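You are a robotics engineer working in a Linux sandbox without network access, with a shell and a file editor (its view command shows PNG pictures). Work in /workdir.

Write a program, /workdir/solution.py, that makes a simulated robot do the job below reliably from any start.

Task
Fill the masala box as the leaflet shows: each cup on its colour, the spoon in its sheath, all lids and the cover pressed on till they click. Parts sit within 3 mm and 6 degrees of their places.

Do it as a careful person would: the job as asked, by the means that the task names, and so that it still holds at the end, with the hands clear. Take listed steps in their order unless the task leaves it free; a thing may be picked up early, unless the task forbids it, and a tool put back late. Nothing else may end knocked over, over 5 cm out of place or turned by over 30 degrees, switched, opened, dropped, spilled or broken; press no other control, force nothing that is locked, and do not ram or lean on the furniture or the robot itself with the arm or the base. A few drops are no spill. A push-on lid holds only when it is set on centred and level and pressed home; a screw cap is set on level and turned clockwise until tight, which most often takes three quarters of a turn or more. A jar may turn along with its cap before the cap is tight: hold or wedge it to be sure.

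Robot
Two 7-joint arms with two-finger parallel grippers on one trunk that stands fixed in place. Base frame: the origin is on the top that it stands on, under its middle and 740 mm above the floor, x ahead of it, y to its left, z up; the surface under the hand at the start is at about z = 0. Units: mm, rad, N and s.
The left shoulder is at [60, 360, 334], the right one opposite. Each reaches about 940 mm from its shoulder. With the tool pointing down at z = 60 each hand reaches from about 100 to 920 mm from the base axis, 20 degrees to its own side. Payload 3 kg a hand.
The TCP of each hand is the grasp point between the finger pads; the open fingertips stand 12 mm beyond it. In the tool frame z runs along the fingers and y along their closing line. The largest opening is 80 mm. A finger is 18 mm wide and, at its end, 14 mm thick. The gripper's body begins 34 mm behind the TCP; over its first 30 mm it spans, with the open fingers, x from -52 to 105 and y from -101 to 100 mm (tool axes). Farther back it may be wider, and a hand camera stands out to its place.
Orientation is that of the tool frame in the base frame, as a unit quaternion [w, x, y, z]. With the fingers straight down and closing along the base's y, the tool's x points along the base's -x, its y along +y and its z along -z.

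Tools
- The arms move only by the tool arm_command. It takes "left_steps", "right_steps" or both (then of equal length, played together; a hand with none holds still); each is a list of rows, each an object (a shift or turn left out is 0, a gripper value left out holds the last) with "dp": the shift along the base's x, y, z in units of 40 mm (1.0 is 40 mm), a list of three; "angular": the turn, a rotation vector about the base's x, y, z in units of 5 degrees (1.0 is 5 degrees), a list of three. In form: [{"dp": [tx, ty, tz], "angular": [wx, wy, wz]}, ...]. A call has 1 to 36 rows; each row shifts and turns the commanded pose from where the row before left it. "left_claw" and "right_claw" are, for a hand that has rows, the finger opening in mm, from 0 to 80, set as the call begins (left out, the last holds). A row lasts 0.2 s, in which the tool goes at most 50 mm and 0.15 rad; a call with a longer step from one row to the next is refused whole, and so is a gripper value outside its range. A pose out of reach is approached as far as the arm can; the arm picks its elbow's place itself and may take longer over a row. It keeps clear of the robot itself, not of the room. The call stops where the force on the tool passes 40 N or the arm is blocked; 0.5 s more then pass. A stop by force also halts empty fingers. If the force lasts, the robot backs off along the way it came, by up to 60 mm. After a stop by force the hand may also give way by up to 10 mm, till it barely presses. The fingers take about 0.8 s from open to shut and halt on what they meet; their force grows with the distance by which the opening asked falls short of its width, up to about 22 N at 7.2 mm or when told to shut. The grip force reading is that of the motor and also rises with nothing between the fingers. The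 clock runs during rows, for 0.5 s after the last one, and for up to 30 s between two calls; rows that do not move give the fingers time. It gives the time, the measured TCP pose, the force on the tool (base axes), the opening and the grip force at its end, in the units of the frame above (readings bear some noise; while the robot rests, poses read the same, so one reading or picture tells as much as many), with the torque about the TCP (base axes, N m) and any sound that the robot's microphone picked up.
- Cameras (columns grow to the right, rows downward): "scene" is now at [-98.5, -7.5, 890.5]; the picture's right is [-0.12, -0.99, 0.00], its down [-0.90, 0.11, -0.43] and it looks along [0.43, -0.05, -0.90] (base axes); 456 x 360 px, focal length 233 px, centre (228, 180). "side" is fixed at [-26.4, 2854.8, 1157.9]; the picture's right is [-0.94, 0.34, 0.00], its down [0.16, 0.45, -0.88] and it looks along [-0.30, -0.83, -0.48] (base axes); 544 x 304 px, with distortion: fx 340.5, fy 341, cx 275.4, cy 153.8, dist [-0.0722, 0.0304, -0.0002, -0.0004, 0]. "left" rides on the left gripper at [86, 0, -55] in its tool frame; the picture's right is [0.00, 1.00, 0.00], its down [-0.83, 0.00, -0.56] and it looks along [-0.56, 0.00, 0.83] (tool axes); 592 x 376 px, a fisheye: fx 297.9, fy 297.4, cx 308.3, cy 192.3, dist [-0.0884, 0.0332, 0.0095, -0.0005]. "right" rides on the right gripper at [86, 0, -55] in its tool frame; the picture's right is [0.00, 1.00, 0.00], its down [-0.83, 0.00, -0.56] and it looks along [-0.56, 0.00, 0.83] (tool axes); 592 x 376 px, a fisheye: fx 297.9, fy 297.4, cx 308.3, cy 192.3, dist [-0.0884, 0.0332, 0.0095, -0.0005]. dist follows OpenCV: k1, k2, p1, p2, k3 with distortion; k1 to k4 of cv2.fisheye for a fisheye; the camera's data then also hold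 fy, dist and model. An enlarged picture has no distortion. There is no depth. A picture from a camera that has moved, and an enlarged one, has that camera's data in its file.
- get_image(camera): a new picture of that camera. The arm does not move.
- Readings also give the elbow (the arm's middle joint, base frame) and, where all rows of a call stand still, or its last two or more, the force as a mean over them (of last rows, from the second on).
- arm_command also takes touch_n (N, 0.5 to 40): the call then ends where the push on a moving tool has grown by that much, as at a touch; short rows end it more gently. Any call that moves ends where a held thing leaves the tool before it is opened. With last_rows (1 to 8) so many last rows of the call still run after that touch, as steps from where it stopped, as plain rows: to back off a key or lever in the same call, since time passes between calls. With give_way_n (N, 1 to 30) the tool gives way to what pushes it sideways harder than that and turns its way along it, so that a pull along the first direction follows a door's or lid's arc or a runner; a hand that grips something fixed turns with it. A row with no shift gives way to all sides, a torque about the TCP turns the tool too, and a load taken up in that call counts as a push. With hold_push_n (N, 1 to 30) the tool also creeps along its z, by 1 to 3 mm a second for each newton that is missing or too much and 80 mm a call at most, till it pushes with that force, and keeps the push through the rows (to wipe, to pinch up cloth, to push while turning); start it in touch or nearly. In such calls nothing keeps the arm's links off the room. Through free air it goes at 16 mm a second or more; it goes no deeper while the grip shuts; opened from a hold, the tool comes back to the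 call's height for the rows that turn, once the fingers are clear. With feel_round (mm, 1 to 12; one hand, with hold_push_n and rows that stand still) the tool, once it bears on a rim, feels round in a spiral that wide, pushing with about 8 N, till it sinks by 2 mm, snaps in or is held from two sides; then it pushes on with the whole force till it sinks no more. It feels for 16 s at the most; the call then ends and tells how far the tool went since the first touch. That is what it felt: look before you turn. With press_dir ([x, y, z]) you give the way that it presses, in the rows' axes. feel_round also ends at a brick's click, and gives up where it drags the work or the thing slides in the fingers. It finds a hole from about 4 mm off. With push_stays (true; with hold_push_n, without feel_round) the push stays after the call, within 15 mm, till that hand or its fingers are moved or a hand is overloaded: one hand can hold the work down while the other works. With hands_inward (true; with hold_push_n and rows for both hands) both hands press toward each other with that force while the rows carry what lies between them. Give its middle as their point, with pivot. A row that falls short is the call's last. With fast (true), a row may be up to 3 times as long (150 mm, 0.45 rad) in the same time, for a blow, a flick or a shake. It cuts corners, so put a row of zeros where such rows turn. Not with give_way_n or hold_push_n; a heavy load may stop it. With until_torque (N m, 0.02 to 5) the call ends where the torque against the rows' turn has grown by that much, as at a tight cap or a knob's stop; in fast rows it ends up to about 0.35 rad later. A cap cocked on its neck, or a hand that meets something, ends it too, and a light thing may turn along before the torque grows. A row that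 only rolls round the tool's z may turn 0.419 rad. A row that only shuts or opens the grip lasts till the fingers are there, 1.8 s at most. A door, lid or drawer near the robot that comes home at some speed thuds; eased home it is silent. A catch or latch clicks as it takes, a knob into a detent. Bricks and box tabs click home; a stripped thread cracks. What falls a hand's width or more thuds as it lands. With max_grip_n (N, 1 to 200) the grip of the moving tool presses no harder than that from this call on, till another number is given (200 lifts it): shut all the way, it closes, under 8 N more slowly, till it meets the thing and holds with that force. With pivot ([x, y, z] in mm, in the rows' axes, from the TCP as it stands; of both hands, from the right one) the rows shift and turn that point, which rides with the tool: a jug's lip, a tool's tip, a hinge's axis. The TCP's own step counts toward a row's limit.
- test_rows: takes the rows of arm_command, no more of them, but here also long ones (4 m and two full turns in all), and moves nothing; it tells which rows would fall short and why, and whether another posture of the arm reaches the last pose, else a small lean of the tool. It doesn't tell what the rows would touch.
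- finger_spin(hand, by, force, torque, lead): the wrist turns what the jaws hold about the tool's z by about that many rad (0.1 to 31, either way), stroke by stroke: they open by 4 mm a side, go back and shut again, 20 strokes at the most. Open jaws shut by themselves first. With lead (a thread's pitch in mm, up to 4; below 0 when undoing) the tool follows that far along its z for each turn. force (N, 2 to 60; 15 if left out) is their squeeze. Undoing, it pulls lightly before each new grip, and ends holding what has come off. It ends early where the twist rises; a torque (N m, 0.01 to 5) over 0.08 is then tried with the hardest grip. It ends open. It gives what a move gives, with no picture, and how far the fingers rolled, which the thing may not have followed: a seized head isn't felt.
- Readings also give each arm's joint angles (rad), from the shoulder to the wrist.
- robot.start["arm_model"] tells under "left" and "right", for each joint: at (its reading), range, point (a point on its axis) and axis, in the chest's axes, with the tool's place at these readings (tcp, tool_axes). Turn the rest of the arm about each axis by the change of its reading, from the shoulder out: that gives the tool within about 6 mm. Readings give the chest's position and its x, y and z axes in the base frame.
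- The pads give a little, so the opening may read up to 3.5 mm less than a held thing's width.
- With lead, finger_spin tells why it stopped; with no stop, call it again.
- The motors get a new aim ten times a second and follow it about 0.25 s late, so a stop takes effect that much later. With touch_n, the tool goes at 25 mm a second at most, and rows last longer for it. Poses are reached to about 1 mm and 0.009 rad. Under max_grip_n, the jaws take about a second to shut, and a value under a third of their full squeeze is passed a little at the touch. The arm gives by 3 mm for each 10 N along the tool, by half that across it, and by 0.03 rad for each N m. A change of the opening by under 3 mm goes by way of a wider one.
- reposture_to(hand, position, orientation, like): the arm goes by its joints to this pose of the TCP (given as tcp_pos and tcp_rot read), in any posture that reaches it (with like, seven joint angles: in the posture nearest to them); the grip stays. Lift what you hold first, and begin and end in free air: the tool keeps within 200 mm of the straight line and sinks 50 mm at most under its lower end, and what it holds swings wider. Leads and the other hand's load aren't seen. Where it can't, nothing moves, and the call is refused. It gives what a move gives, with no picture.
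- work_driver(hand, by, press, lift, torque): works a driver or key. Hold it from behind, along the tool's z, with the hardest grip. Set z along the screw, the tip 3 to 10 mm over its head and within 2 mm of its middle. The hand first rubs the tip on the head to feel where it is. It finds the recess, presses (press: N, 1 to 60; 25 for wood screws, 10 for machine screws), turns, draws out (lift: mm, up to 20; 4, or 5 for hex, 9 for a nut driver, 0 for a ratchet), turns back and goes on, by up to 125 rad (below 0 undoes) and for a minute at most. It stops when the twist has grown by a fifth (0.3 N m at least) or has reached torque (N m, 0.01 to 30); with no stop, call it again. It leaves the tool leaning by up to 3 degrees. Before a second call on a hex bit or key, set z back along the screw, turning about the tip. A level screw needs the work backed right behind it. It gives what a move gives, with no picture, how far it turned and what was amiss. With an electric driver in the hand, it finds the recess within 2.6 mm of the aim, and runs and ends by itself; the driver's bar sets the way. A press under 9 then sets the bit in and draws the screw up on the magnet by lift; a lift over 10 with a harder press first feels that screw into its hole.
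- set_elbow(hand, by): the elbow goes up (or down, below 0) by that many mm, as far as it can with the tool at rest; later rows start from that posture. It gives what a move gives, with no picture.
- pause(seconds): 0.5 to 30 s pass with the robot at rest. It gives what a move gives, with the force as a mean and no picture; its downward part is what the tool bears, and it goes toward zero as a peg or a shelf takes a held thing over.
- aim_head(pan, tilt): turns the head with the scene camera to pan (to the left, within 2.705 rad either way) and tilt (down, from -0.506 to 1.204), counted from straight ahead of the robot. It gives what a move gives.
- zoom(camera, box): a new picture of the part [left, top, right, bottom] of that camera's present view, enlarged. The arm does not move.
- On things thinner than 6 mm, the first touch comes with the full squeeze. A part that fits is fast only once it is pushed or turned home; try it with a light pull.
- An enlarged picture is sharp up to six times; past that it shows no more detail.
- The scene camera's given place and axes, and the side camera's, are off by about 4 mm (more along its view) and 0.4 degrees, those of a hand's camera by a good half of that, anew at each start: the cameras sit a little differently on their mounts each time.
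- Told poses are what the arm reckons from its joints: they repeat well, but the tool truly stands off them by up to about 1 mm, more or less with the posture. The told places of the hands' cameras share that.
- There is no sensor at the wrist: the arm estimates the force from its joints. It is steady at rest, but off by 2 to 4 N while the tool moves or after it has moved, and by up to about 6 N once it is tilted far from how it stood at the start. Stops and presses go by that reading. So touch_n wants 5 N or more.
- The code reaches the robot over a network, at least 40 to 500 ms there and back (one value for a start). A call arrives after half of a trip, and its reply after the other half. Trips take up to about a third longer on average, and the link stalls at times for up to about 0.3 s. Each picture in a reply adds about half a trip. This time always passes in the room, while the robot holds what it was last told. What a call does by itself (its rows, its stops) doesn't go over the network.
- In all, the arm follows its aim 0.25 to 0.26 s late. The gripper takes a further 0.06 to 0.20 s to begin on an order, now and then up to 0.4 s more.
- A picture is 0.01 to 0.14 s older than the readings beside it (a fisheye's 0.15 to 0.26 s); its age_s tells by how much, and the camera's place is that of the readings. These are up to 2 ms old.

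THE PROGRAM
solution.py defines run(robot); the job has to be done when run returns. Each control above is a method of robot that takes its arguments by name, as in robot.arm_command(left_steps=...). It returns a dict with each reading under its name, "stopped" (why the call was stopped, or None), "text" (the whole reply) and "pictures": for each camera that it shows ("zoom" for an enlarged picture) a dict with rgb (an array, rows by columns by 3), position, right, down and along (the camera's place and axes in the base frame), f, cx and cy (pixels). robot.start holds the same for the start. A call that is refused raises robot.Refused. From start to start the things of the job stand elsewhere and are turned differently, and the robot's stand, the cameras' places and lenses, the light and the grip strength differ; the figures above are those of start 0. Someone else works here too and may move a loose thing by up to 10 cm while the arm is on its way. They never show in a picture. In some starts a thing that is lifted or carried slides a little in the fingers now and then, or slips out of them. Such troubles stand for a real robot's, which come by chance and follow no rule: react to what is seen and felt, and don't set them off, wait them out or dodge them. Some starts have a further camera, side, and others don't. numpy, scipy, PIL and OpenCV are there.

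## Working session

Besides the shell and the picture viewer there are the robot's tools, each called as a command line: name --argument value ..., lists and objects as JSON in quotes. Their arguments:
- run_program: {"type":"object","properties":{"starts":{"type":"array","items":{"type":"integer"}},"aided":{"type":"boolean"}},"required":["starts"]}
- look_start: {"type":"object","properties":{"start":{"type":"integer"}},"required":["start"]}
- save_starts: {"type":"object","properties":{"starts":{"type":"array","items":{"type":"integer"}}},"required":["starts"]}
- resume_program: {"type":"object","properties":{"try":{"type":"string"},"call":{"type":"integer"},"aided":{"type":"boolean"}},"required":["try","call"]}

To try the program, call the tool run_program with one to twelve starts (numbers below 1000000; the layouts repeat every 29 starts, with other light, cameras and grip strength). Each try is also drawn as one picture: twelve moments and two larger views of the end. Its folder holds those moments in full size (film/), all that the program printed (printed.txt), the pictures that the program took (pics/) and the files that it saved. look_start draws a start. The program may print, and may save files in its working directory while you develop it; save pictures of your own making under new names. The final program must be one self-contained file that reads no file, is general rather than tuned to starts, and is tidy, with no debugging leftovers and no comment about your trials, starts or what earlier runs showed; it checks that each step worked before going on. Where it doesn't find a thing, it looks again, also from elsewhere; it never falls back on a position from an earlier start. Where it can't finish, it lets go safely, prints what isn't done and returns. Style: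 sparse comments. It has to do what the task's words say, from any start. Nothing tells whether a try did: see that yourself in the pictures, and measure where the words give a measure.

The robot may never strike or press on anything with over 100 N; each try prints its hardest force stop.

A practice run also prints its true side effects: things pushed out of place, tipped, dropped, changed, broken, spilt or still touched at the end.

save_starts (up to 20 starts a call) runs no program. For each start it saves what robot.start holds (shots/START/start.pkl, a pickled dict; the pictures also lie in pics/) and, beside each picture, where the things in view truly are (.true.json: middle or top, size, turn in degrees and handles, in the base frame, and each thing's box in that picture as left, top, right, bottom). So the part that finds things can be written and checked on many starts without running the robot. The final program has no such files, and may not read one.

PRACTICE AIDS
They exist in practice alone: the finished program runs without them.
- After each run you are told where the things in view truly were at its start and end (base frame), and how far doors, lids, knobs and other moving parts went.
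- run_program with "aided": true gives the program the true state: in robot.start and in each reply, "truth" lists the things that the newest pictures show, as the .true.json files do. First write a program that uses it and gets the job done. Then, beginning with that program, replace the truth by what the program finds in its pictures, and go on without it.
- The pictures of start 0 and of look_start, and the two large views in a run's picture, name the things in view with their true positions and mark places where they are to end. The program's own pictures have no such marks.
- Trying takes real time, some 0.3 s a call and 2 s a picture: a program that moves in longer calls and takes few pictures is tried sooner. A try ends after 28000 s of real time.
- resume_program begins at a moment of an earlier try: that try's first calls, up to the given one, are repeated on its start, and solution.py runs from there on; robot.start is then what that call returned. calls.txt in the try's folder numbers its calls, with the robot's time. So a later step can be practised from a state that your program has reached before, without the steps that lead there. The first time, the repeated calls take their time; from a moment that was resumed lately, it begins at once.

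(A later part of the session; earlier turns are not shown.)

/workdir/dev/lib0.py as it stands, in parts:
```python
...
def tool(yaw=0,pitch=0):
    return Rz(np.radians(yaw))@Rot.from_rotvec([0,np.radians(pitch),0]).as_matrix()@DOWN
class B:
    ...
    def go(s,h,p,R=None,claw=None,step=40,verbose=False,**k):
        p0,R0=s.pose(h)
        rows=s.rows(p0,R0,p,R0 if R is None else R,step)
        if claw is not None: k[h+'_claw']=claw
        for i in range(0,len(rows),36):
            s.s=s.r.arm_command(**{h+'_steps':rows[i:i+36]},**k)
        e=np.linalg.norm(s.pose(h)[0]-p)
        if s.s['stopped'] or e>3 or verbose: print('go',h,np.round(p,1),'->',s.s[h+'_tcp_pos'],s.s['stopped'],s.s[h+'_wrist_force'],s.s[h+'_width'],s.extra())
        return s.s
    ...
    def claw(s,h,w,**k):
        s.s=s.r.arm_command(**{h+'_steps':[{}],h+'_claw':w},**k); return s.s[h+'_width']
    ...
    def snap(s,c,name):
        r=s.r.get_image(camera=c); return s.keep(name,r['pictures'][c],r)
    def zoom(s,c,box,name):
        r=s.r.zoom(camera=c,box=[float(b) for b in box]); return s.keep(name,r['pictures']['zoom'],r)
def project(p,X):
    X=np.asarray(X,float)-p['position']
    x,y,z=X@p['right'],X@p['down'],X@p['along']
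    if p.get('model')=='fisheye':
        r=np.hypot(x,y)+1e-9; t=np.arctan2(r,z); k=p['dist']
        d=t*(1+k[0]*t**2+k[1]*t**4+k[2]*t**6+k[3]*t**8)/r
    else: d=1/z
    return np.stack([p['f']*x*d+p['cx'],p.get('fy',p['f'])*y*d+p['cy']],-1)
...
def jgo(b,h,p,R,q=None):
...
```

View /workdir/dev/a.png

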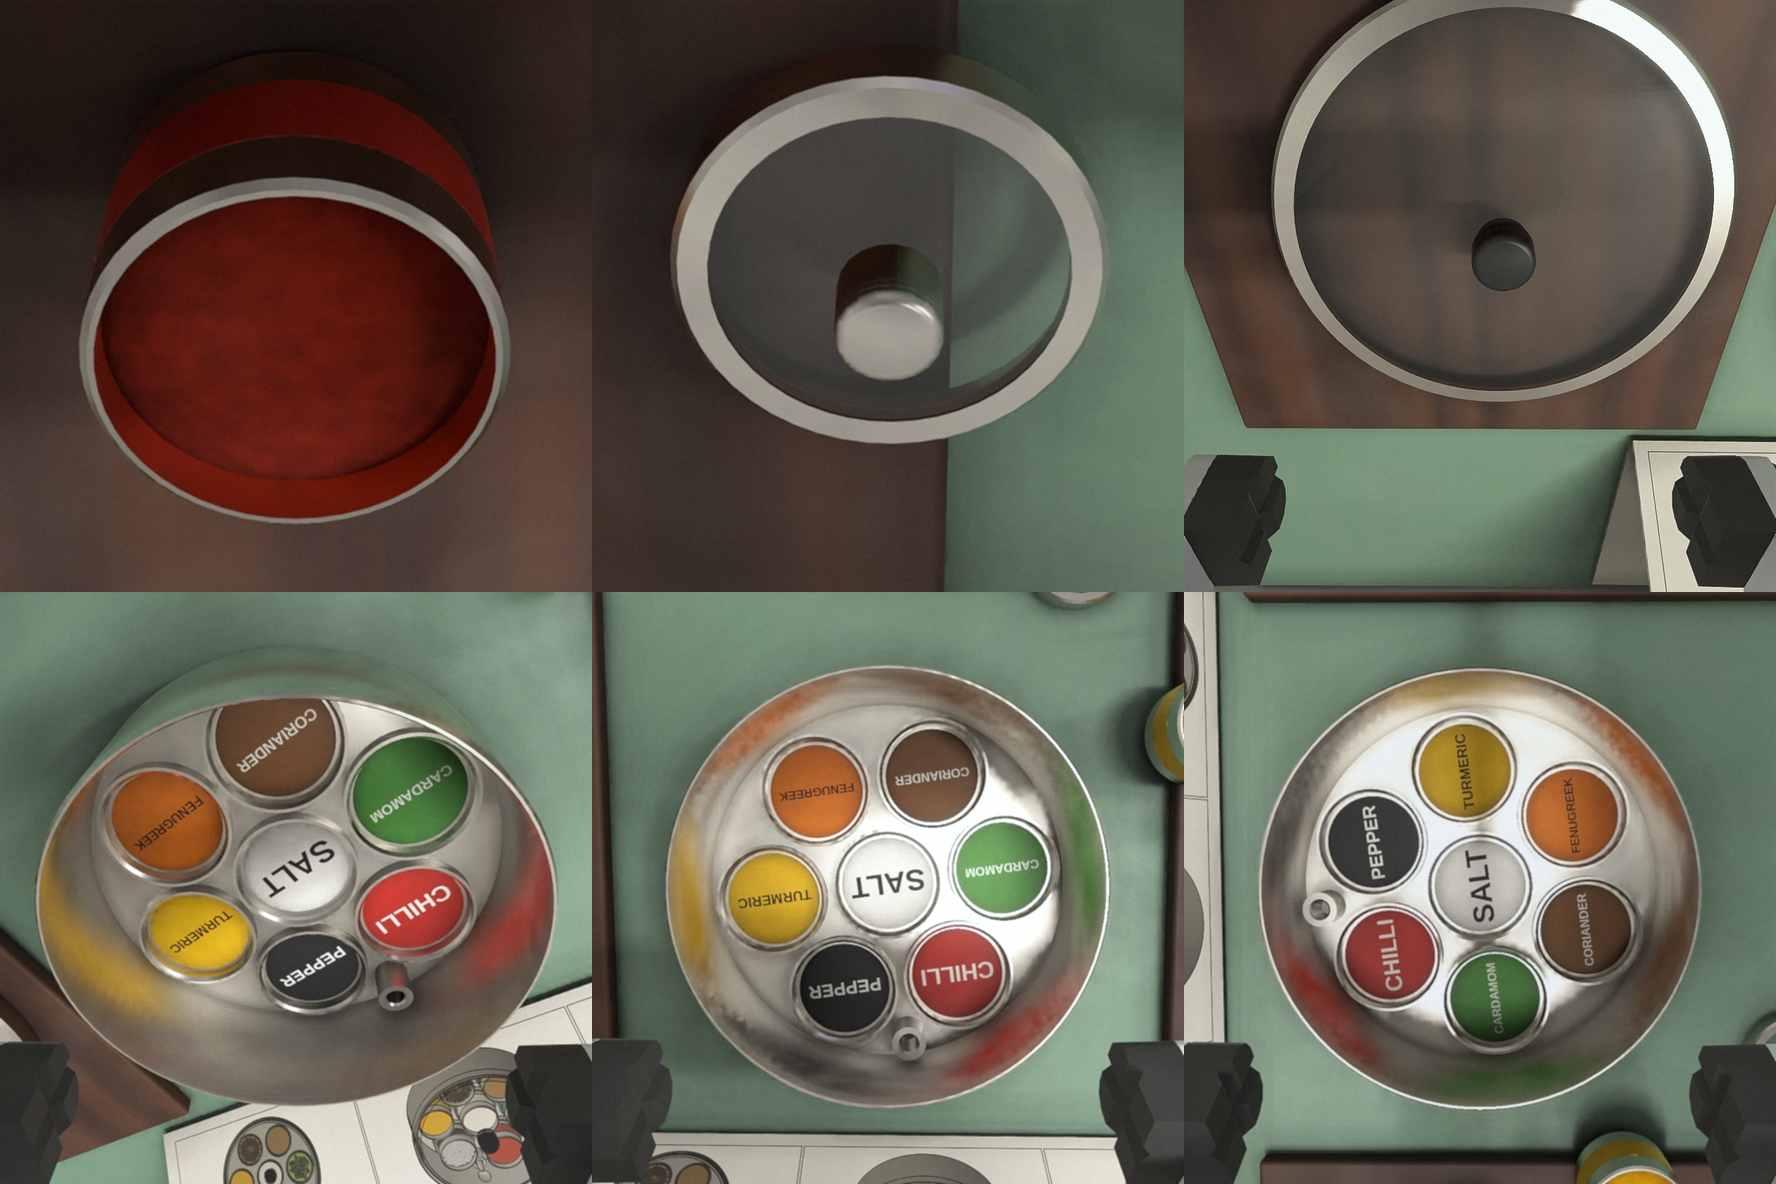

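View /workdir/dev/b.png

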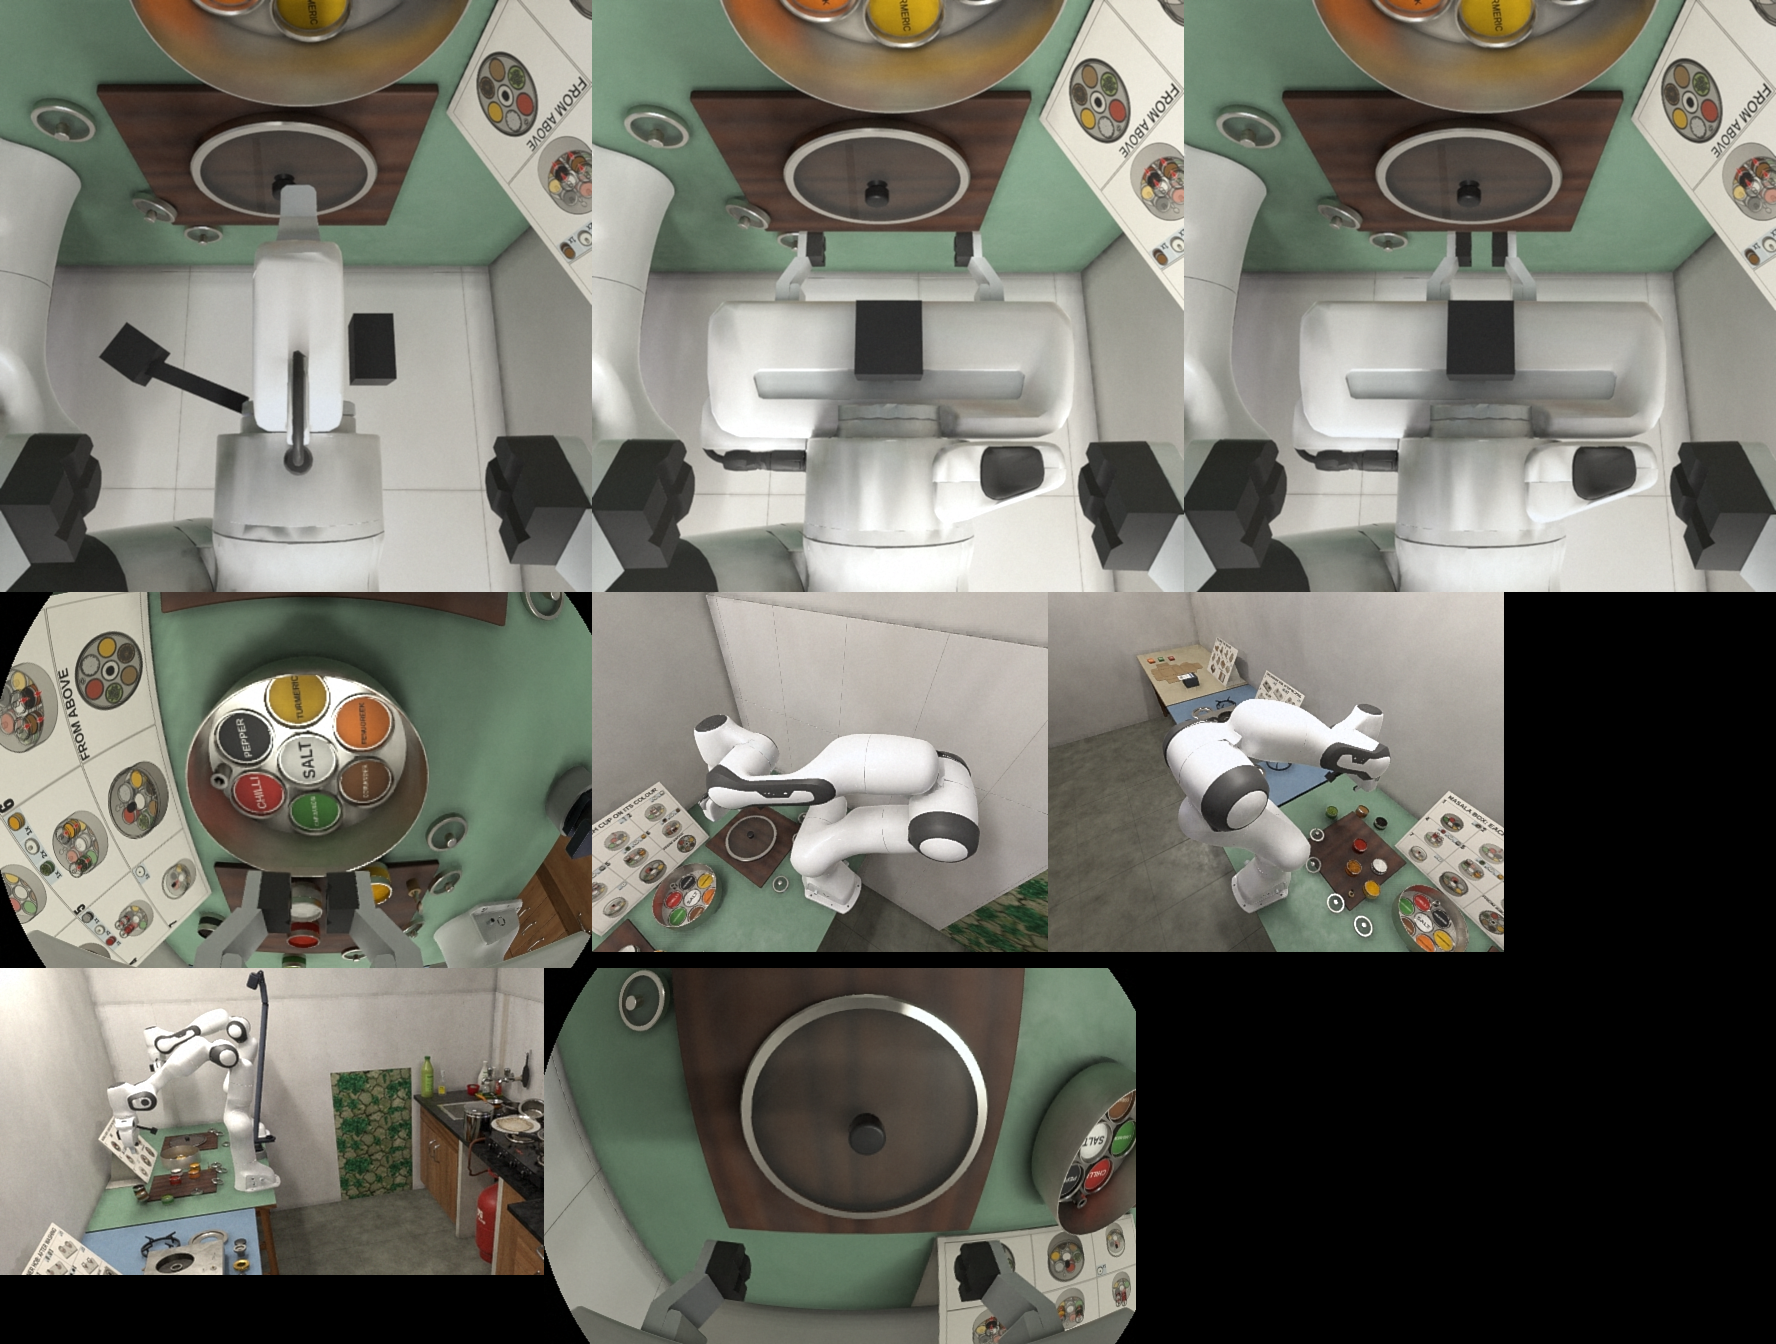

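```bash
cd /workdir; cat > dev/geo0.py <<'E'
exec(open('/workdir/dev/lib0.py').read())
def load(n): return pickle.load(open(n+'.pkl','rb'))
def rays(p,uv):
    uv=np.asarray(uv,float);x=(uv[...,0]-p['cx'])/p['f'];y=(uv[...,1]-p['cy'])/p.get('fy',p['f']);z=np.ones_like(x)
    if p.get('model')=='fisheye':
        d=np.hypot(x,y)+1e-9;t=d.copy();k=p['dist']
        for _ in range(8): t=d/(1+k[0]*t**2+k[1]*t**4+k[2]*t**6+k[3]*t**8)
        z=d/np.tan(t)
    return x[...,None]*p['right']+y[...,None]*p['down']+z[...,None]*p['along']
def onz(p,uv,z):
    r=rays(p,uv);return p['position']+r*((z-p['position'][2])/r[...,2])[...,None]
def ortho(p,x0,x1,y0,y1,z,res):
    X,Y=np.meshgrid(np.arange(x1,x0,-res),np.arange(y1,y0,-res),indexing='ij')
    uv=project(p,np.stack([X,Y,X*0+z],-1)).astype('f4')-.5
    return cv2.remap(p['rgb'],uv[...,0],uv[...,1],cv2.INTER_CUBIC)
E
cat > dev/t1.py <<'E'
exec(open('/workdir/dev/geo0.py').read())
os.chdir('/workdir/runs/005_start0')
def rh(p,top,bot,cx):
    # circle seen from -x: near and far ends on the centre line
    a,b=rays(p,top),rays(p,bot);C=p['position']
    z=(2*(cx-C[0]))/(a[0]/a[2]+b[0]/b[2])+C[2]
    A,B_=onz(p,top,z),onz(p,bot,z);return round(np.linalg.norm(A-B_)/2,2),round(z,2)
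p=load('lid0z')['pic']
A,B_=onz(p,[297,76],20.5),onz(p,[297,442],20.5);cx=(A[0]+B_[0])/2;print('lid outer',A,B_, onz(p,[80,258],20.5),onz(p,[515,258],20.5))
print('inner',rh(p,[297,117],[297,420],cx),'flat',rh(p,[297,87],[297,442],cx))
for z in [20,22,24,30,36]: print(z,onz(p,[297,380],z),onz(p,[297,245],z),onz(p,[244,330],z),onz(p,[351,330],z))
p=load('cup0z')['pic']
A,B_=onz(p,[295,177],48.5),onz(p,[295,523],49);cx=(A[0]+B_[0])/2;print('cup',A,B_,onz(p,[80,345],48.5),onz(p,[510,345],48.5))
print('inner',rh(p,[295,197],[295,518],cx))
for v in [136,79,51]:
    r=rays(p,[295,v]);print(p['position']+r*(cx-26.5-p['position'][0])/r[0])
r=rays(p,[295,480]);print(p['position']+r*(cx+24.5-p['position'][0])/r[0])
ims=[]
for n,z in [('box1z',3),('box2z',3),('box1z',66),('box0z',3)]:
    p=load(n)['pic'];ims.append(ortho(p,401-110,401+110,-46-110,-46+110,z,1/3)[...,::-1])
cv2.imwrite('/workdir/dev/a.png',np.vstack([np.hstack(ims[:2]),np.hstack(ims[2:])]))
p=load('/workdir/runs/004_start0/sp0z')['pic']
print('holder',[ (z,onz(p,[223,230],z),onz(p,[370,230],z),onz(p,[296,169],z),onz(p,[296,290],z),onz(p,[249,230],z),onz(p,[344,230],z)) for z in (30,34)])
for v in [303,412]:
    r=rays(p,[295,v]);print(p['position']+r*(252-p['position'][0])/r[0])
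r=rays(p,[295,91]);print(p['position']+r*(252-9-p['position'][0])/r[0])
d=pickle.load(open('/workdir/shots/0/start.pkl','rb'));p=d['pictures']['scene']
print('table',onz(p,[[90,99],[260,88],[355,92],[412,250],[45,300],[80,120]],0))
E
python3 dev/t1.py; grep -ho '{"name": "\(masala leaflet\|spice board\|cover board\|window cover\)"[^}]*}' shots/{1,9,13,4,5}/pics/*.true.json | cut -c1-170 | sort -u
```

```text
lid outer [272.57 391.23  20.5 ] [331.62 391.14  20.5 ] [299.35 362.01  20.5 ] [299.4  420.49  20.5 ]
inner (np.float64(24.44), np.float64(21.61)) flat (np.float64(28.58), np.float64(21.62))
20 [320.48 391.16  20.  ] [297.62 391.2   20.  ] [311.65 383.77  20.  ] [311.66 398.71  20.  ]
22 [318.93 391.17  22.  ] [296.36 391.2   22.  ] [310.21 383.87  22.  ] [310.22 398.62  22.  ]
24 [317.37 391.17  24.  ] [295.09 391.2   24.  ] [308.77 383.97  24.  ] [308.78 398.53  24.  ]
30 [312.72 391.18  30.  ] [291.29 391.21  30.  ] [304.45 384.26  30.  ] [304.46 398.26  30.  ]
36 [308.07 391.19  36.  ] [287.49 391.23  36.  ] [300.12 384.54  36.  ] [300.13 397.99  36.  ]
cup [379.84 255.05  48.5 ] [432.13 255.05  49.  ] [403.23 228.91  48.5 ] [403.19 281.16  48.5 ]
inner (np.float64(24.38), np.float64(49.92))
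[379.48 255.04  39.38]
[379.48 255.03  24.05]
[379.48 255.02  15.63]
[430.48 255.04  42.34]
holder [(30, array([252.17, 135.99,  30.  ]), array([252.24, 154.15,  30.  ]), array([243.53, 145.05,  30.  ]), array([261.15, 144.96,  30.  ]), array([252.19, 139.2 ,  30.  ]), array([252.23, 150.94,  30.  ])), (34, array([249.67, 136.21,  34.  ]), array([249.73, 153.97,  34.  ]), array([241.22, 145.07,  34.  ]), array([258.44, 144.99,  34.  ]), array([249.68, 139.36,  34.  ]), array([249.72, 150.83,  34.  ]))]
[252.   144.93  46.23]
[252.   144.99  66.61]
[243.   144.88  10.73]
table [[ 861.99  582.28    0.  ]
 [ 833.49 -288.6     0.  ]
 [ 746.62 -770.97    0.  ]
 [ -42.23 -700.43    0.  ]
 [ -49.1   612.7     0.  ]
 [ 729.74  612.2     0.  ]]
{"name": "cover board", "centre": [364.0, -499.0, 6.0], "size": [290.0, 310.0, 12.0], "yaw": -89.0, "tilt": 0, "foot_top_z": [0.0, 12.0], "box": [-5, -15, 62, 85]}
{"name": "cover board", "centre": [364.0, -499.0, 6.0], "size": [290.0, 310.0, 12.0], "yaw": -89.0, "tilt": 0, "foot_top_z": [0.0, 12.0], "box": [242, 125, 301, 182]}
{"name": "cover board", "centre": [364.0, -499.0, 6.0], "size": [290.0, 310.0, 12.0], "yaw": -89.0, "tilt": 0, "foot_top_z": [0.0, 12.0], "box": [8, -131, 290, 94]}
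{"name": "cover board", "centre": [364.0, -499.0, 6.0], "size": [290.0, 310.0, 12.0], "yaw": -89.0, "tilt": 0, "foot_top_z": [0.0, 12.0], "box": [93, 101, 134, 127]}
{"name": "masala leaflet", "centre": [641.0, -180.0, 133.0], "size": [420.0, 193.0, 265.0], "yaw": -91.0, "tilt": 0, "foot_top_z": [0.0, 265.0], "box": [-14, 30, 232, 279
{"name": "masala leaflet", "centre": [641.0, -180.0, 133.0], "size": [420.0, 193.0, 265.0], "yaw": -91.0, "tilt": 0, "foot_top_z": [0.0, 265.0], "box": [158, 84, 245, 155
{"name": "masala leaflet", "centre": [641.0, -180.0, 133.0], "size": [420.0, 193.0, 265.0], "yaw": -91.0, "tilt": 0, "foot_top_z": [0.0, 265.0], "box": [205, 53, 607, 332
{"name": "masala leaflet", "centre": [641.0, -180.0, 133.0], "size": [420.0, 193.0, 265.0], "yaw": -91.0, "tilt": 0, "foot_top_z": [0.0, 265.0], "box": [66, 114, 101, 164
{"name": "masala leaflet", "centre": [642.0, -145.0, 133.0], "size": [420.0, 193.0, 265.0], "yaw": -90.0, "tilt": 0, "foot_top_z": [0.0, 265.0], "box": [-15, 133, 238, 37
{"name": "masala leaflet", "centre": [642.0, -145.0, 133.0], "size": [420.0, 193.0, 265.0], "yaw": -90.0, "tilt": 0, "foot_top_z": [0.0, 265.0], "box": [180, 90, 263, 156
{"name": "masala leaflet", "centre": [642.0, -145.0, 133.0], "size": [420.0, 193.0, 265.0], "yaw": -90.0, "tilt": 0, "foot_top_z": [0.0, 265.0], "box": [182, 59, 588, 315
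{"name": "masala leaflet", "centre": [642.0, -145.0, 133.0], "size": [420.0, 193.0, 265.0], "yaw": -90.0, "tilt": 0, "foot_top_z": [0.0, 265.0], "box": [63, 127, 92, 170]
{"name": "masala leaflet", "centre": [646.0, -146.0, 133.0], "size": [420.0, 193.0, 265.0], "yaw": -89.0, "tilt": 0, "foot_top_z": [0.0, 265.0], "box": [-15, 127, 221, 41
{"name": "masala leaflet", "centre": [646.0, -146.0, 133.0], "size": [420.0, 193.0, 265.0], "yaw": -89.0, "tilt": 0, "foot_top_z": [0.0, 265.0], "box": [190, 86, 274, 150
{"name": "masala leaflet", "centre": [646.0, -146.0, 133.0], "size": [420.0, 193.0, 265.0], "yaw": -89.0, "tilt": 0, "foot_top_z": [0.0, 265.0], "box": [209, 72, 585, 328
{"name": "masala leaflet", "centre": [646.0, -146.0, 133.0], "size": [420.0, 193.0, 265.0], "yaw": -89.0, "tilt": 0, "foot_top_z": [0.0, 265.0], "box": [297, 183, 336, 24
{"name": "masala leaflet", "centre": [651.0, -67.0, 133.0], "size": [420.0, 193.0, 265.0], "yaw": -90.0, "tilt": 0, "foot_top_z": [0.0, 265.0], "box": [-9, 49, 214, 374]}
{"name": "masala leaflet", "centre": [651.0, -67.0, 133.0], "size": [420.0, 193.0, 265.0], "yaw": -90.0, "tilt": 0, "foot_top_z": [0.0, 265.0], "box": [162, 98, 243, 158]
{"name": "masala leaflet", "centre": [651.0, -67.0, 133.0], "size": [420.0, 193.0, 265.0], "yaw": -90.0, "tilt": 0, "foot_top_z": [0.0, 265.0], "box": [225, 85, 606, 367]
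{"name": "masala leaflet", "centre": [651.0, -67.0, 133.0], "size": [420.0, 193.0, 265.0], "yaw": -90.0, "tilt": 0, "foot_top_z": [0.0, 265.0], "box": [57, 126, 90, 175]}
{"name": "spice board", "centre": [372.0, 155.0, 16.0], "size": [290.0, 310.0, 32.0], "yaw": -90.0, "tilt": 0, "foot_top_z": [0.0, 32.0], "box": [12, -132, 312, 84]}
{"name": "spice board", "centre": [372.0, 155.0, 16.0], "size": [290.0, 310.0, 32.0], "yaw": -90.0, "tilt": 0, "foot_top_z": [0.0, 32.0], "box": [127, 175, 199, 252]}
{"name": "spice board", "centre": [372.0, 155.0, 16.0], "size": [290.0, 310.0, 32.0], "yaw": -90.0, "tilt": 0, "foot_top_z": [0.0, 32.0], "box": [152, 157, 209, 216]}
{"name": "spice board", "centre": [372.0, 155.0, 16.0], "size": [290.0, 310.0, 32.0], "yaw": -90.0, "tilt": 0, "foot_top_z": [0.0, 32.0], "box": [413, -121, 628, 121]}
{"name": "spice board", "centre": [372.0, 155.0, 16.0], "size": [290.0, 310.0, 32.0], "yaw": -90.0, "tilt": 0, "foot_top_z": [0.0, 32.0], "box": [422, -119, 625, 105]}
{"name": "spice board", "centre": [372.0, 155.0, 16.0], "size": [290.0, 310.0, 32.0], "yaw": -90.0, "tilt": 0, "foot_top_z": [0.0, 32.0], "box": [52, -124, 463, 133]}
{"name": "spice board", "centre": [372.0, 155.0, 16.0], "size": [290.0, 310.0, 32.0], "yaw": -90.0, "tilt": 0, "foot_top_z": [0.0, 32.0], "box": [92, 153, 144, 193]}
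{"name": "spice board", "centre": [372.0, 155.0, 16.0], "size": [290.0, 310.0, 32.0], "yaw": -90.0, "tilt": 0, "foot_top_z": [0.0, 32.0], "box": [94, 151, 140, 177]}
{"name": "window cover", "centre": [389.0, -547.0, 30.0], "size": [210.0, 210.0, 36.0], "yaw": 91.0, "tilt": 0, "foot_top_z": [12.0, 48.0], "box": [17, -120, 204, 78]}
{"name": "window cover", "centre": [389.0, -547.0, 30.0], "size": [210.0, 210.0, 36.0], "yaw": 91.0, "tilt": 0, "foot_top_z": [12.0, 48.0], "box": [272, 150, 313, 183]}
{"name": "window cover", "centre": [389.0, -547.0, 30.0], "size": [210.0, 210.0, 36.0], "yaw": 91.0, "tilt": 0, "foot_top_z": [12.0, 48.0], "box": [91, 120, 108, 135]}
{"name": "window cover", "centre": [389.0, -547.0, 30.0], "size": [210.0, 210.0, 36.0], "yaw": 91.0, "tilt": 0, "foot_top_z": [12.0, 48.0]}
{"name": "window cover", "centre": [409.0, -571.0, 30.0], "size": [210.0, 210.0, 36.0], "yaw": -90.0, "tilt": 0, "foot_top_z": [12.0, 48.0], "box": [15, -123, 216, 87]}
{"name": "window cover", "centre": [409.0, -571.0, 30.0], "size": [210.0, 210.0, 36.0], "yaw": -90.0, "tilt": 0, "foot_top_z": [12.0, 48.0], "box": [265, 126, 301, 156]}
{"name": "window cover", "centre": [409.0, -571.0, 30.0], "size": [210.0, 210.0, 36.0], "yaw": -90.0, "tilt": 0, "foot_top_z": [12.0, 48.0], "box": [94, 102, 118, 117]}
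{"name": "window cover", "centre": [409.0, -571.0, 30.0], "size": [210.0, 210.0, 36.0], "yaw": -90.0, "tilt": 0, "foot_top_z": [12.0, 48.0]}
{"name": "window cover", "centre": [418.0, -445.0, 30.0], "size": [210.0, 210.0, 36.0], "yaw": -90.0, "tilt": 0, "foot_top_z": [12.0, 48.0], "box": [265, 222, 291, 250]}
{"name": "window cover", "centre": [418.0, -445.0, 30.0], "size": [210.0, 210.0, 36.0], "yaw": -90.0, "tilt": 0, "foot_top_z": [12.0, 48.0], "box": [274, 140, 313, 173]}
{"name": "window cover", "centre": [418.0, -445.0, 30.0], "size": [210.0, 210.0, 36.0], "yaw": -90.0, "tilt": 0, "foot_top_z": [12.0, 48.0], "box": [76, -101, 265, 84]}
{"name": "window cover", "centre": [418.0, -445.0, 30.0], "size": [210.0, 210.0, 36.0], "yaw": -90.0, "tilt": 0, "foot_top_z": [12.0, 48.0]}
{"name": "window cover", "centre": [442.0, -549.0, 29.0], "size": [210.0, 210.0, 36.0], "yaw": 87.0, "tilt": 6, "foot_top_z": [-4.0, 62.0], "box": [-1, -74, 164, 127]}
{"name": "window cover", "centre": [442.0, -549.0, 29.0], "size": [210.0, 210.0, 36.0], "yaw": 87.0, "tilt": 6, "foot_top_z": [-4.0, 62.0], "box": [273, 137, 307, 164]}
{"name": "window cover", "centre": [442.0, -549.0, 29.0], "size": [210.0, 210.0, 36.0], "yaw": 87.0, "tilt": 6, "foot_top_z": [-4.0, 62.0], "box": [87, 131, 111, 140]}
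{"name": "window cover", "centre": [442.0, -549.0, 29.0], "size": [210.0, 210.0, 36.0], "yaw": 87.0, "tilt": 6, "foot_top_z": [-4.0, 62.0]}
{"name": "window cover", "centre": [449.0, -546.0, 29.0], "size": [210.0, 210.0, 36.0], "yaw": 54.0, "tilt": 6, "foot_top_z": [-3.0, 60.0], "box": [-15, 100, 10, 165]}
{"name": "window cover", "centre": [449.0, -546.0, 29.0], "size": [210.0, 210.0, 36.0], "yaw": 54.0, "tilt": 6, "foot_top_z": [-3.0, 60.0], "box": [22, -87, 192, 106]}
{"name": "window cover", "centre": [449.0, -546.0, 29.0], "size": [210.0, 210.0, 36.0], "yaw": 54.0, "tilt": 6, "foot_top_z": [-3.0, 60.0], "box": [282, 137, 319, 167]}
{"name": "window cover", "centre": [449.0, -546.0, 29.0], "size": [210.0, 210.0, 36.0], "yaw": 54.0, "tilt": 6, "foot_top_z": [-3.0, 60.0], "box": [91, 144, 116, 150]}
```

View /workdir/dev/a.png

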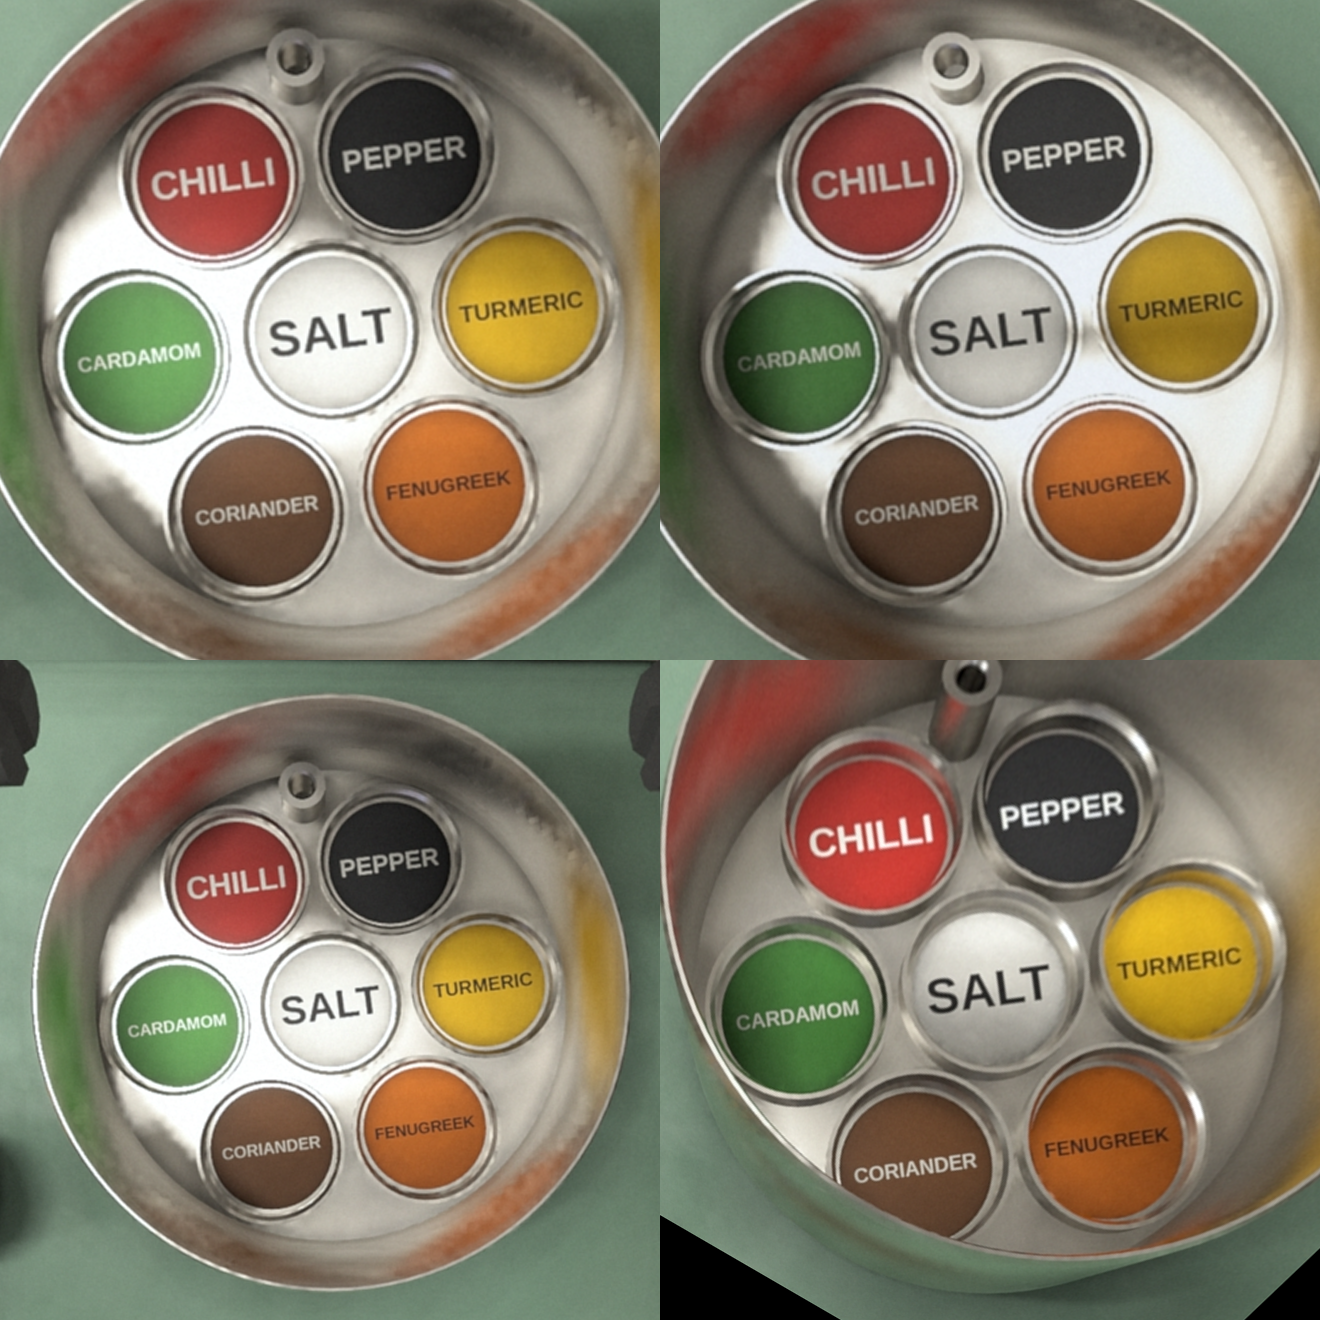

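```bash
cd /workdir; cat > dev/t2.py <<'E'
exec(open('/workdir/dev/geo0.py').read())
os.chdir('/workdir/runs/005_start0')
A=[];B_=[]
for n,(u,v) in [('box1z',(297.5,58)),('box2z',(291.5,60)),('box0z',(312.5,19))]:
    p=load(n)['pic'];X=np.array([511-v/3,64-u/3,3]);d=X-p['position'];d/=np.linalg.norm(d);M=np.eye(3)-np.outer(d,d);A.append(M);B_.append(M@p['position'])
X=np.linalg.lstsq(np.vstack(A),np.hstack(B_))[0];print(X,np.hypot(X[0]-401,X[1]+46),np.degrees(np.arctan2(X[1]+46,X[0]-401)))
p=load('cov0z')['pic'];print(onz(p,[[88,185],[551,185],[320,401],[320,7],[320,388],[110,195],[530,195]],23),onz(p,[[319,260],[287,260],[351,260]],48))
E
python3 dev/t2.py
cat >> dev/lib0.py <<'E'
def truth(b,name,near=None):
    T=[t for t in b.r.get_image(camera='scene')['truth'] if t['name']==name]
    if near is not None: T.sort(key=lambda t:np.linalg.norm(np.array(t['centre'][:2])-near[:2]))
    if not T: print('no truth',name); return None
    print('  truth',name,T[0]['centre'],'yaw',T[0]['yaw'],'tilt',T[0]['tilt'],T[0]['foot_top_z']); return T[0]
def rep(b,h,tag=''):
    s=b.s; print(' ',tag,s[h+'_tcp_pos'],'F',s[h+'_wrist_force'],'M',s[h+'_moment'],'w',s[h+'_width'],s[h+'_grip_force'],s['stopped'],[l for l in s['text'].split('\n') if not l.startswith(('left_','right_','chest','head','time','left j','right j'))],s['time'])
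def cmd(b,h,rows,tag='',**k):
    b.s=b.r.arm_command(**{h+'_steps':[{'dp':[x/40 for x in r]} for r in rows]},**k); rep(b,h,tag)
E
cat > solution.py <<'E'
exec(open('/workdir/dev/lib0.py').read())
def run(robot):
    b=B(robot); t=time.time(); h='left'
    jgo(b,'right',[450,-450,380],tool())
    R=tool(-30)
    jgo(b,h,[223,56,120],R); b.claw(h,40)
    b.go(h,[223,56,23.5],R); b.claw(h,0); rep(b,h,'grip')
    b.go(h,[223,56,130],R); rep(b,h,'lift')
    b.snap(h,'held'); b.zoom(h,[188,120,428,360],'heldz')
    b.go(h,[408,157,140],R); b.snap(h,'hover');b.zoom(h,[158,70,458,370],'hoverz')
    b.go(h,[408,157,80],R); b.snap(h,'hover2'); truth(b,'cup lid',[408,157])
    b.go(h,[408,157,74],R)
    for i in range(16):
        cmd(b,h,[[0,0,-1.5],[0,0,0],[0,0,0]],'down')
        if b.s['stopped'] or b.s[h+'_wrist_force'][2]>32: break
    print(list(b.s))
    truth(b,'cup lid',[408,157])
    b.go(h,[408,157,140],R); rep(b,h,'lift'); truth(b,'salt cup'); b.snap(h,'heldcup')
    b.go(h,[401,-46,140],R); b.snap(h,'overbox')
    b.go(h,[401,-46,66],R); b.snap(h,'inbox')
    cmd(b,h,[[0,0,-2]]*10,'touch',touch_n=6); truth(b,'salt cup')
    b.claw(h,30); b.go(h,[401,-46,140],R);truth(b,'salt cup'); truth(b,'cup lid',[401,-46]); b.snap(h,'placed')
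    # spoon
    R=tool(0,-15)
    jgo(b,h,[252,145,130],R); b.claw(h,40); b.go(h,[252,145,62],R); b.snap(h,'sp_open'); b.claw(h,0,max_grip_n=12); rep(b,h,'spoon'); truth(b,'spice spoon')
    b.zoom(h,[238,200,378,340],'sp_grip')
    b.go(h,[252,145,130],R);b.zoom(h,[238,200,378,340],'sp_lift');truth(b,'spice spoon')
    a=np.radians(8);X=np.array([401+86*np.cos(a),-46+86*np.sin(a),0]);R=tool(8,-15)
    b.go(h,X+[0,0,130],R); b.go(h,X+[0,0,90],R); b.zoom(h,[228,130,388,290],'sp_over');truth(b,'spice spoon')
    cmd(b,h,[[0,0,-2]]*20,'touch',touch_n=5); truth(b,'spice spoon'); b.zoom(h,[228,180,388,340],'sp_in')
    b.claw(h,25); b.go(h,X+[0,0,130],R); truth(b,'spice spoon'); b.snap(h,'sp_done'); truth(b,'masala box')
    print(time.time()-t)
E
```

```text
[485.42 -35.2   21.97] 85.10942348085942 7.28753074122884
[[ 360.39 -431.49   23.  ]
 [ 360.09 -227.57   23.  ]
 [ 493.19 -325.29   23.  ]
 [ 292.09 -331.16   23.  ]
 [ 482.73 -325.59   23.  ]
 [ 365.05 -422.72   23.  ]
 [ 364.77 -235.58   23.  ]] [[ 383.9  -329.9    48.  ]
 [ 383.93 -343.53   48.  ]
 [ 383.87 -316.27   48.  ]]
```

run_program --starts '[0]' --aided true

```text
start 0: the program ran to its end; ended at 88 s after 67 calls; force stops 0; side effects: none; picture: runs/006_start0/film.png
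truly, at the start (base frame, mm): masala box middle [401.0, -46.0, 33.0], turned -82.0 degrees; salt cup middle [408.0, 157.0, 31.0], turned 142.0 degrees; turmeric cup middle [322.0, 117.0, 31.0], turned -161.0 degrees; pepper cup middle [571.0, 282.0, 19.0], turned 77.0 degrees; chilli cup middle [408.0, 255.0, 31.0], turned -90.0 degrees; cardamom cup middle [431.0, 441.0, 19.0], turned -64.0 degrees; coriander cup middle [547.0, 368.0, 25.0], turned 149.0 degrees; fenugreek cup middle [322.0, 205.0, 31.0], turned 83.0 degrees; spice spoon middle [252.0, 145.0, 41.0], turned -90.0 degrees; cup lid middle [303.0, 391.0, 24.0], turned 31.0 degrees; cup lid middle [190.0, 155.0, 18.0], turned 155.0 degrees; cup lid middle [223.0, 56.0, 12.0], turned -164.0 degrees; cup lid middle [208.0, 300.0, 22.0], turned 88.0 degrees; cup lid middle [207.0, -427.0, 21.0], turned -1.0 degrees; cup lid middle [255.0, -530.0, 12.0], turned -88.0 degrees; cup lid middle [166.0, -251.0, 12.0], turned 110.0 degrees
truly, at the end (base frame, mm): masala box middle [401.0, -46.0, 33.0], turned -82.0 degrees; salt cup middle [401.0, -47.0, 23.0], turned 143.0 degrees; turmeric cup middle [322.0, 117.0, 31.0], turned -161.0 degrees; pepper cup middle [571.0, 282.0, 19.0], turned 77.0 degrees; chilli cup middle [408.0, 255.0, 31.0], turned -90.0 degrees; cardamom cup middle [431.0, 441.0, 19.0], turned -64.0 degrees; coriander cup middle [547.0, 368.0, 25.0], turned 149.0 degrees; fenugreek cup middle [322.0, 205.0, 31.0], turned 83.0 degrees; spice spoon middle [376.0, 26.0, 12.0], turned -98.0 degrees; cup lid middle [303.0, 391.0, 24.0], turned 31.0 degrees; cup lid middle [191.0, 155.0, 18.0], turned 155.0 degrees; cup lid middle [401.0, -47.0, 46.0], turned -163.0 degrees; cup lid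 middle [208.0, 300.0, 21.0], turned 88.0 degrees; cup lid middle [207.0, -427.0, 21.0], turned -1.0 degrees; cup lid middle [255.0, -530.0, 12.0], turned -88.0 degrees; cup lid middle [166.0, -251.0, 12.0], turned 110.0 degrees
63.7] F [-4.8, 2.4, 34.7] M [-0.01, 0.1, 0.0] w 13.0 21.7 None [] 42.5
['stopped', 'text', 'time', 'left_tcp_pos', 'left_tcp_rot', 'left_wrist_force', 'left_mean force', 'left_moment', 'left_width', 'left_grip_force', 'left_joint angles', 'left_elbow', 'right_tcp_pos', 'right_tcp_rot', 'right_wrist_force', 'right_mean force', 'right_moment', 'right_width', 'right_grip_force', 'right_joint angles', 'right_elbow', "left joints allow a turn about the tool's z of", 'chest position', 'chest axes', 'head pan, tilt', 'truth', 'pictures']
  truth cup lid [410.0, 155.0, 54.0] yaw -163.0 tilt 0 [42.0, 66.0]
go left [408 157 140] -> [405.6, 158.4, 127.4] None [0.1, -0.1, -0.8] 13.0 []
  lift [405.6, 158.4, 127.4] F [0.1, -0.1, -0.8] M [0.17, 0.13, -0.11] w 13.0 22.4 None [] 44.4
  truth salt cup [405.0, 159.0, 94.0] yaw 142.0 tilt 0 [75.0, 113.0]
  touch [401.3, -46.2, 56.0] F [1.2, 0.3, 2.1] M [-0.12, 0.28, -0.07] w 13.0 21.7 stopped in row 8 (left hand): the force on the tool changed by as much as was asked; the commanded pose now lies on the row's line, as far along as the tool got ["stopped in row 8 (left hand): the force on the tool changed by as much as was asked; the commanded pose now lies on the row's line, as far along as the tool got"] 52.9
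  truth salt cup [401.0, -46.0, 23.0] yaw 142.0 tilt 0 [4.0, 41.0]
  truth salt cup [401.0, -47.0, 23.0] yaw 143.0 tilt 0 [4.0, 41.0]
  truth cup lid [401.0, -47.0, 46.0] yaw -163.0 tilt 0 [34.0, 58.0]
jgo left [252 145 130] [ 1.21  0.04 -0.01  2.7   2.44 -0.38 -1.29] -> [252.0, 144.6, 130.2] [1.136, 0.044, 0.073, 2.705, 2.428, -0.386, -1.271] None [] 62.2 3.3
  spoon [251.4, 144.9, 62.2] F [-0.8, 1.7, 1.5] M [-0.19, 0.11, -0.01] w 15.7 10.4 None [] 67.9
  truth spice spoon [252.0, 144.0, 41.0] yaw -90.0 tilt 1 [12.0, 70.0]
  truth spice spoon [254.0, 145.0, 108.0] yaw -90.0 tilt 1 [79.0, 137.0]
go left [486.2 -34.  130. ] -> [408.2, 26.1, 129.3] None [0.5, -0.3, 0.9] 15.7 []
go left [486.2 -34.   90. ] -> [416.9, 20.2, 122.8] None [-0.4, -1.1, 1.6] 15.7 []
  truth spice spoon [418.0, 20.0, 102.0] yaw -85.0 tilt 2 [73.0, 131.0]
  touch [417.0, 19.7, 83.0] F [0.2, -2.2, 1.3] M [0.21, 0.11, 0.3] w 15.7 10.6 None [] 81.6
  truth spice spoon [419.0, 19.0, 62.0] yaw -85.0 tilt 2 [33.0, 92.0]
go left [486.2 -34.  130. ] -> [439.1, 3.2, 97.5] None [-2.2, 0.9, 0.4] 24.6 []
  truth spice spoon [376.0, 26.0, 12.0] yaw -98.0 tilt 82 [4.0, 20.0]
  truth masala box [401.0, -46.0, 33.0] yaw -82.0 tilt 0 [0.0, 66.0]
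142.2354428768158
```

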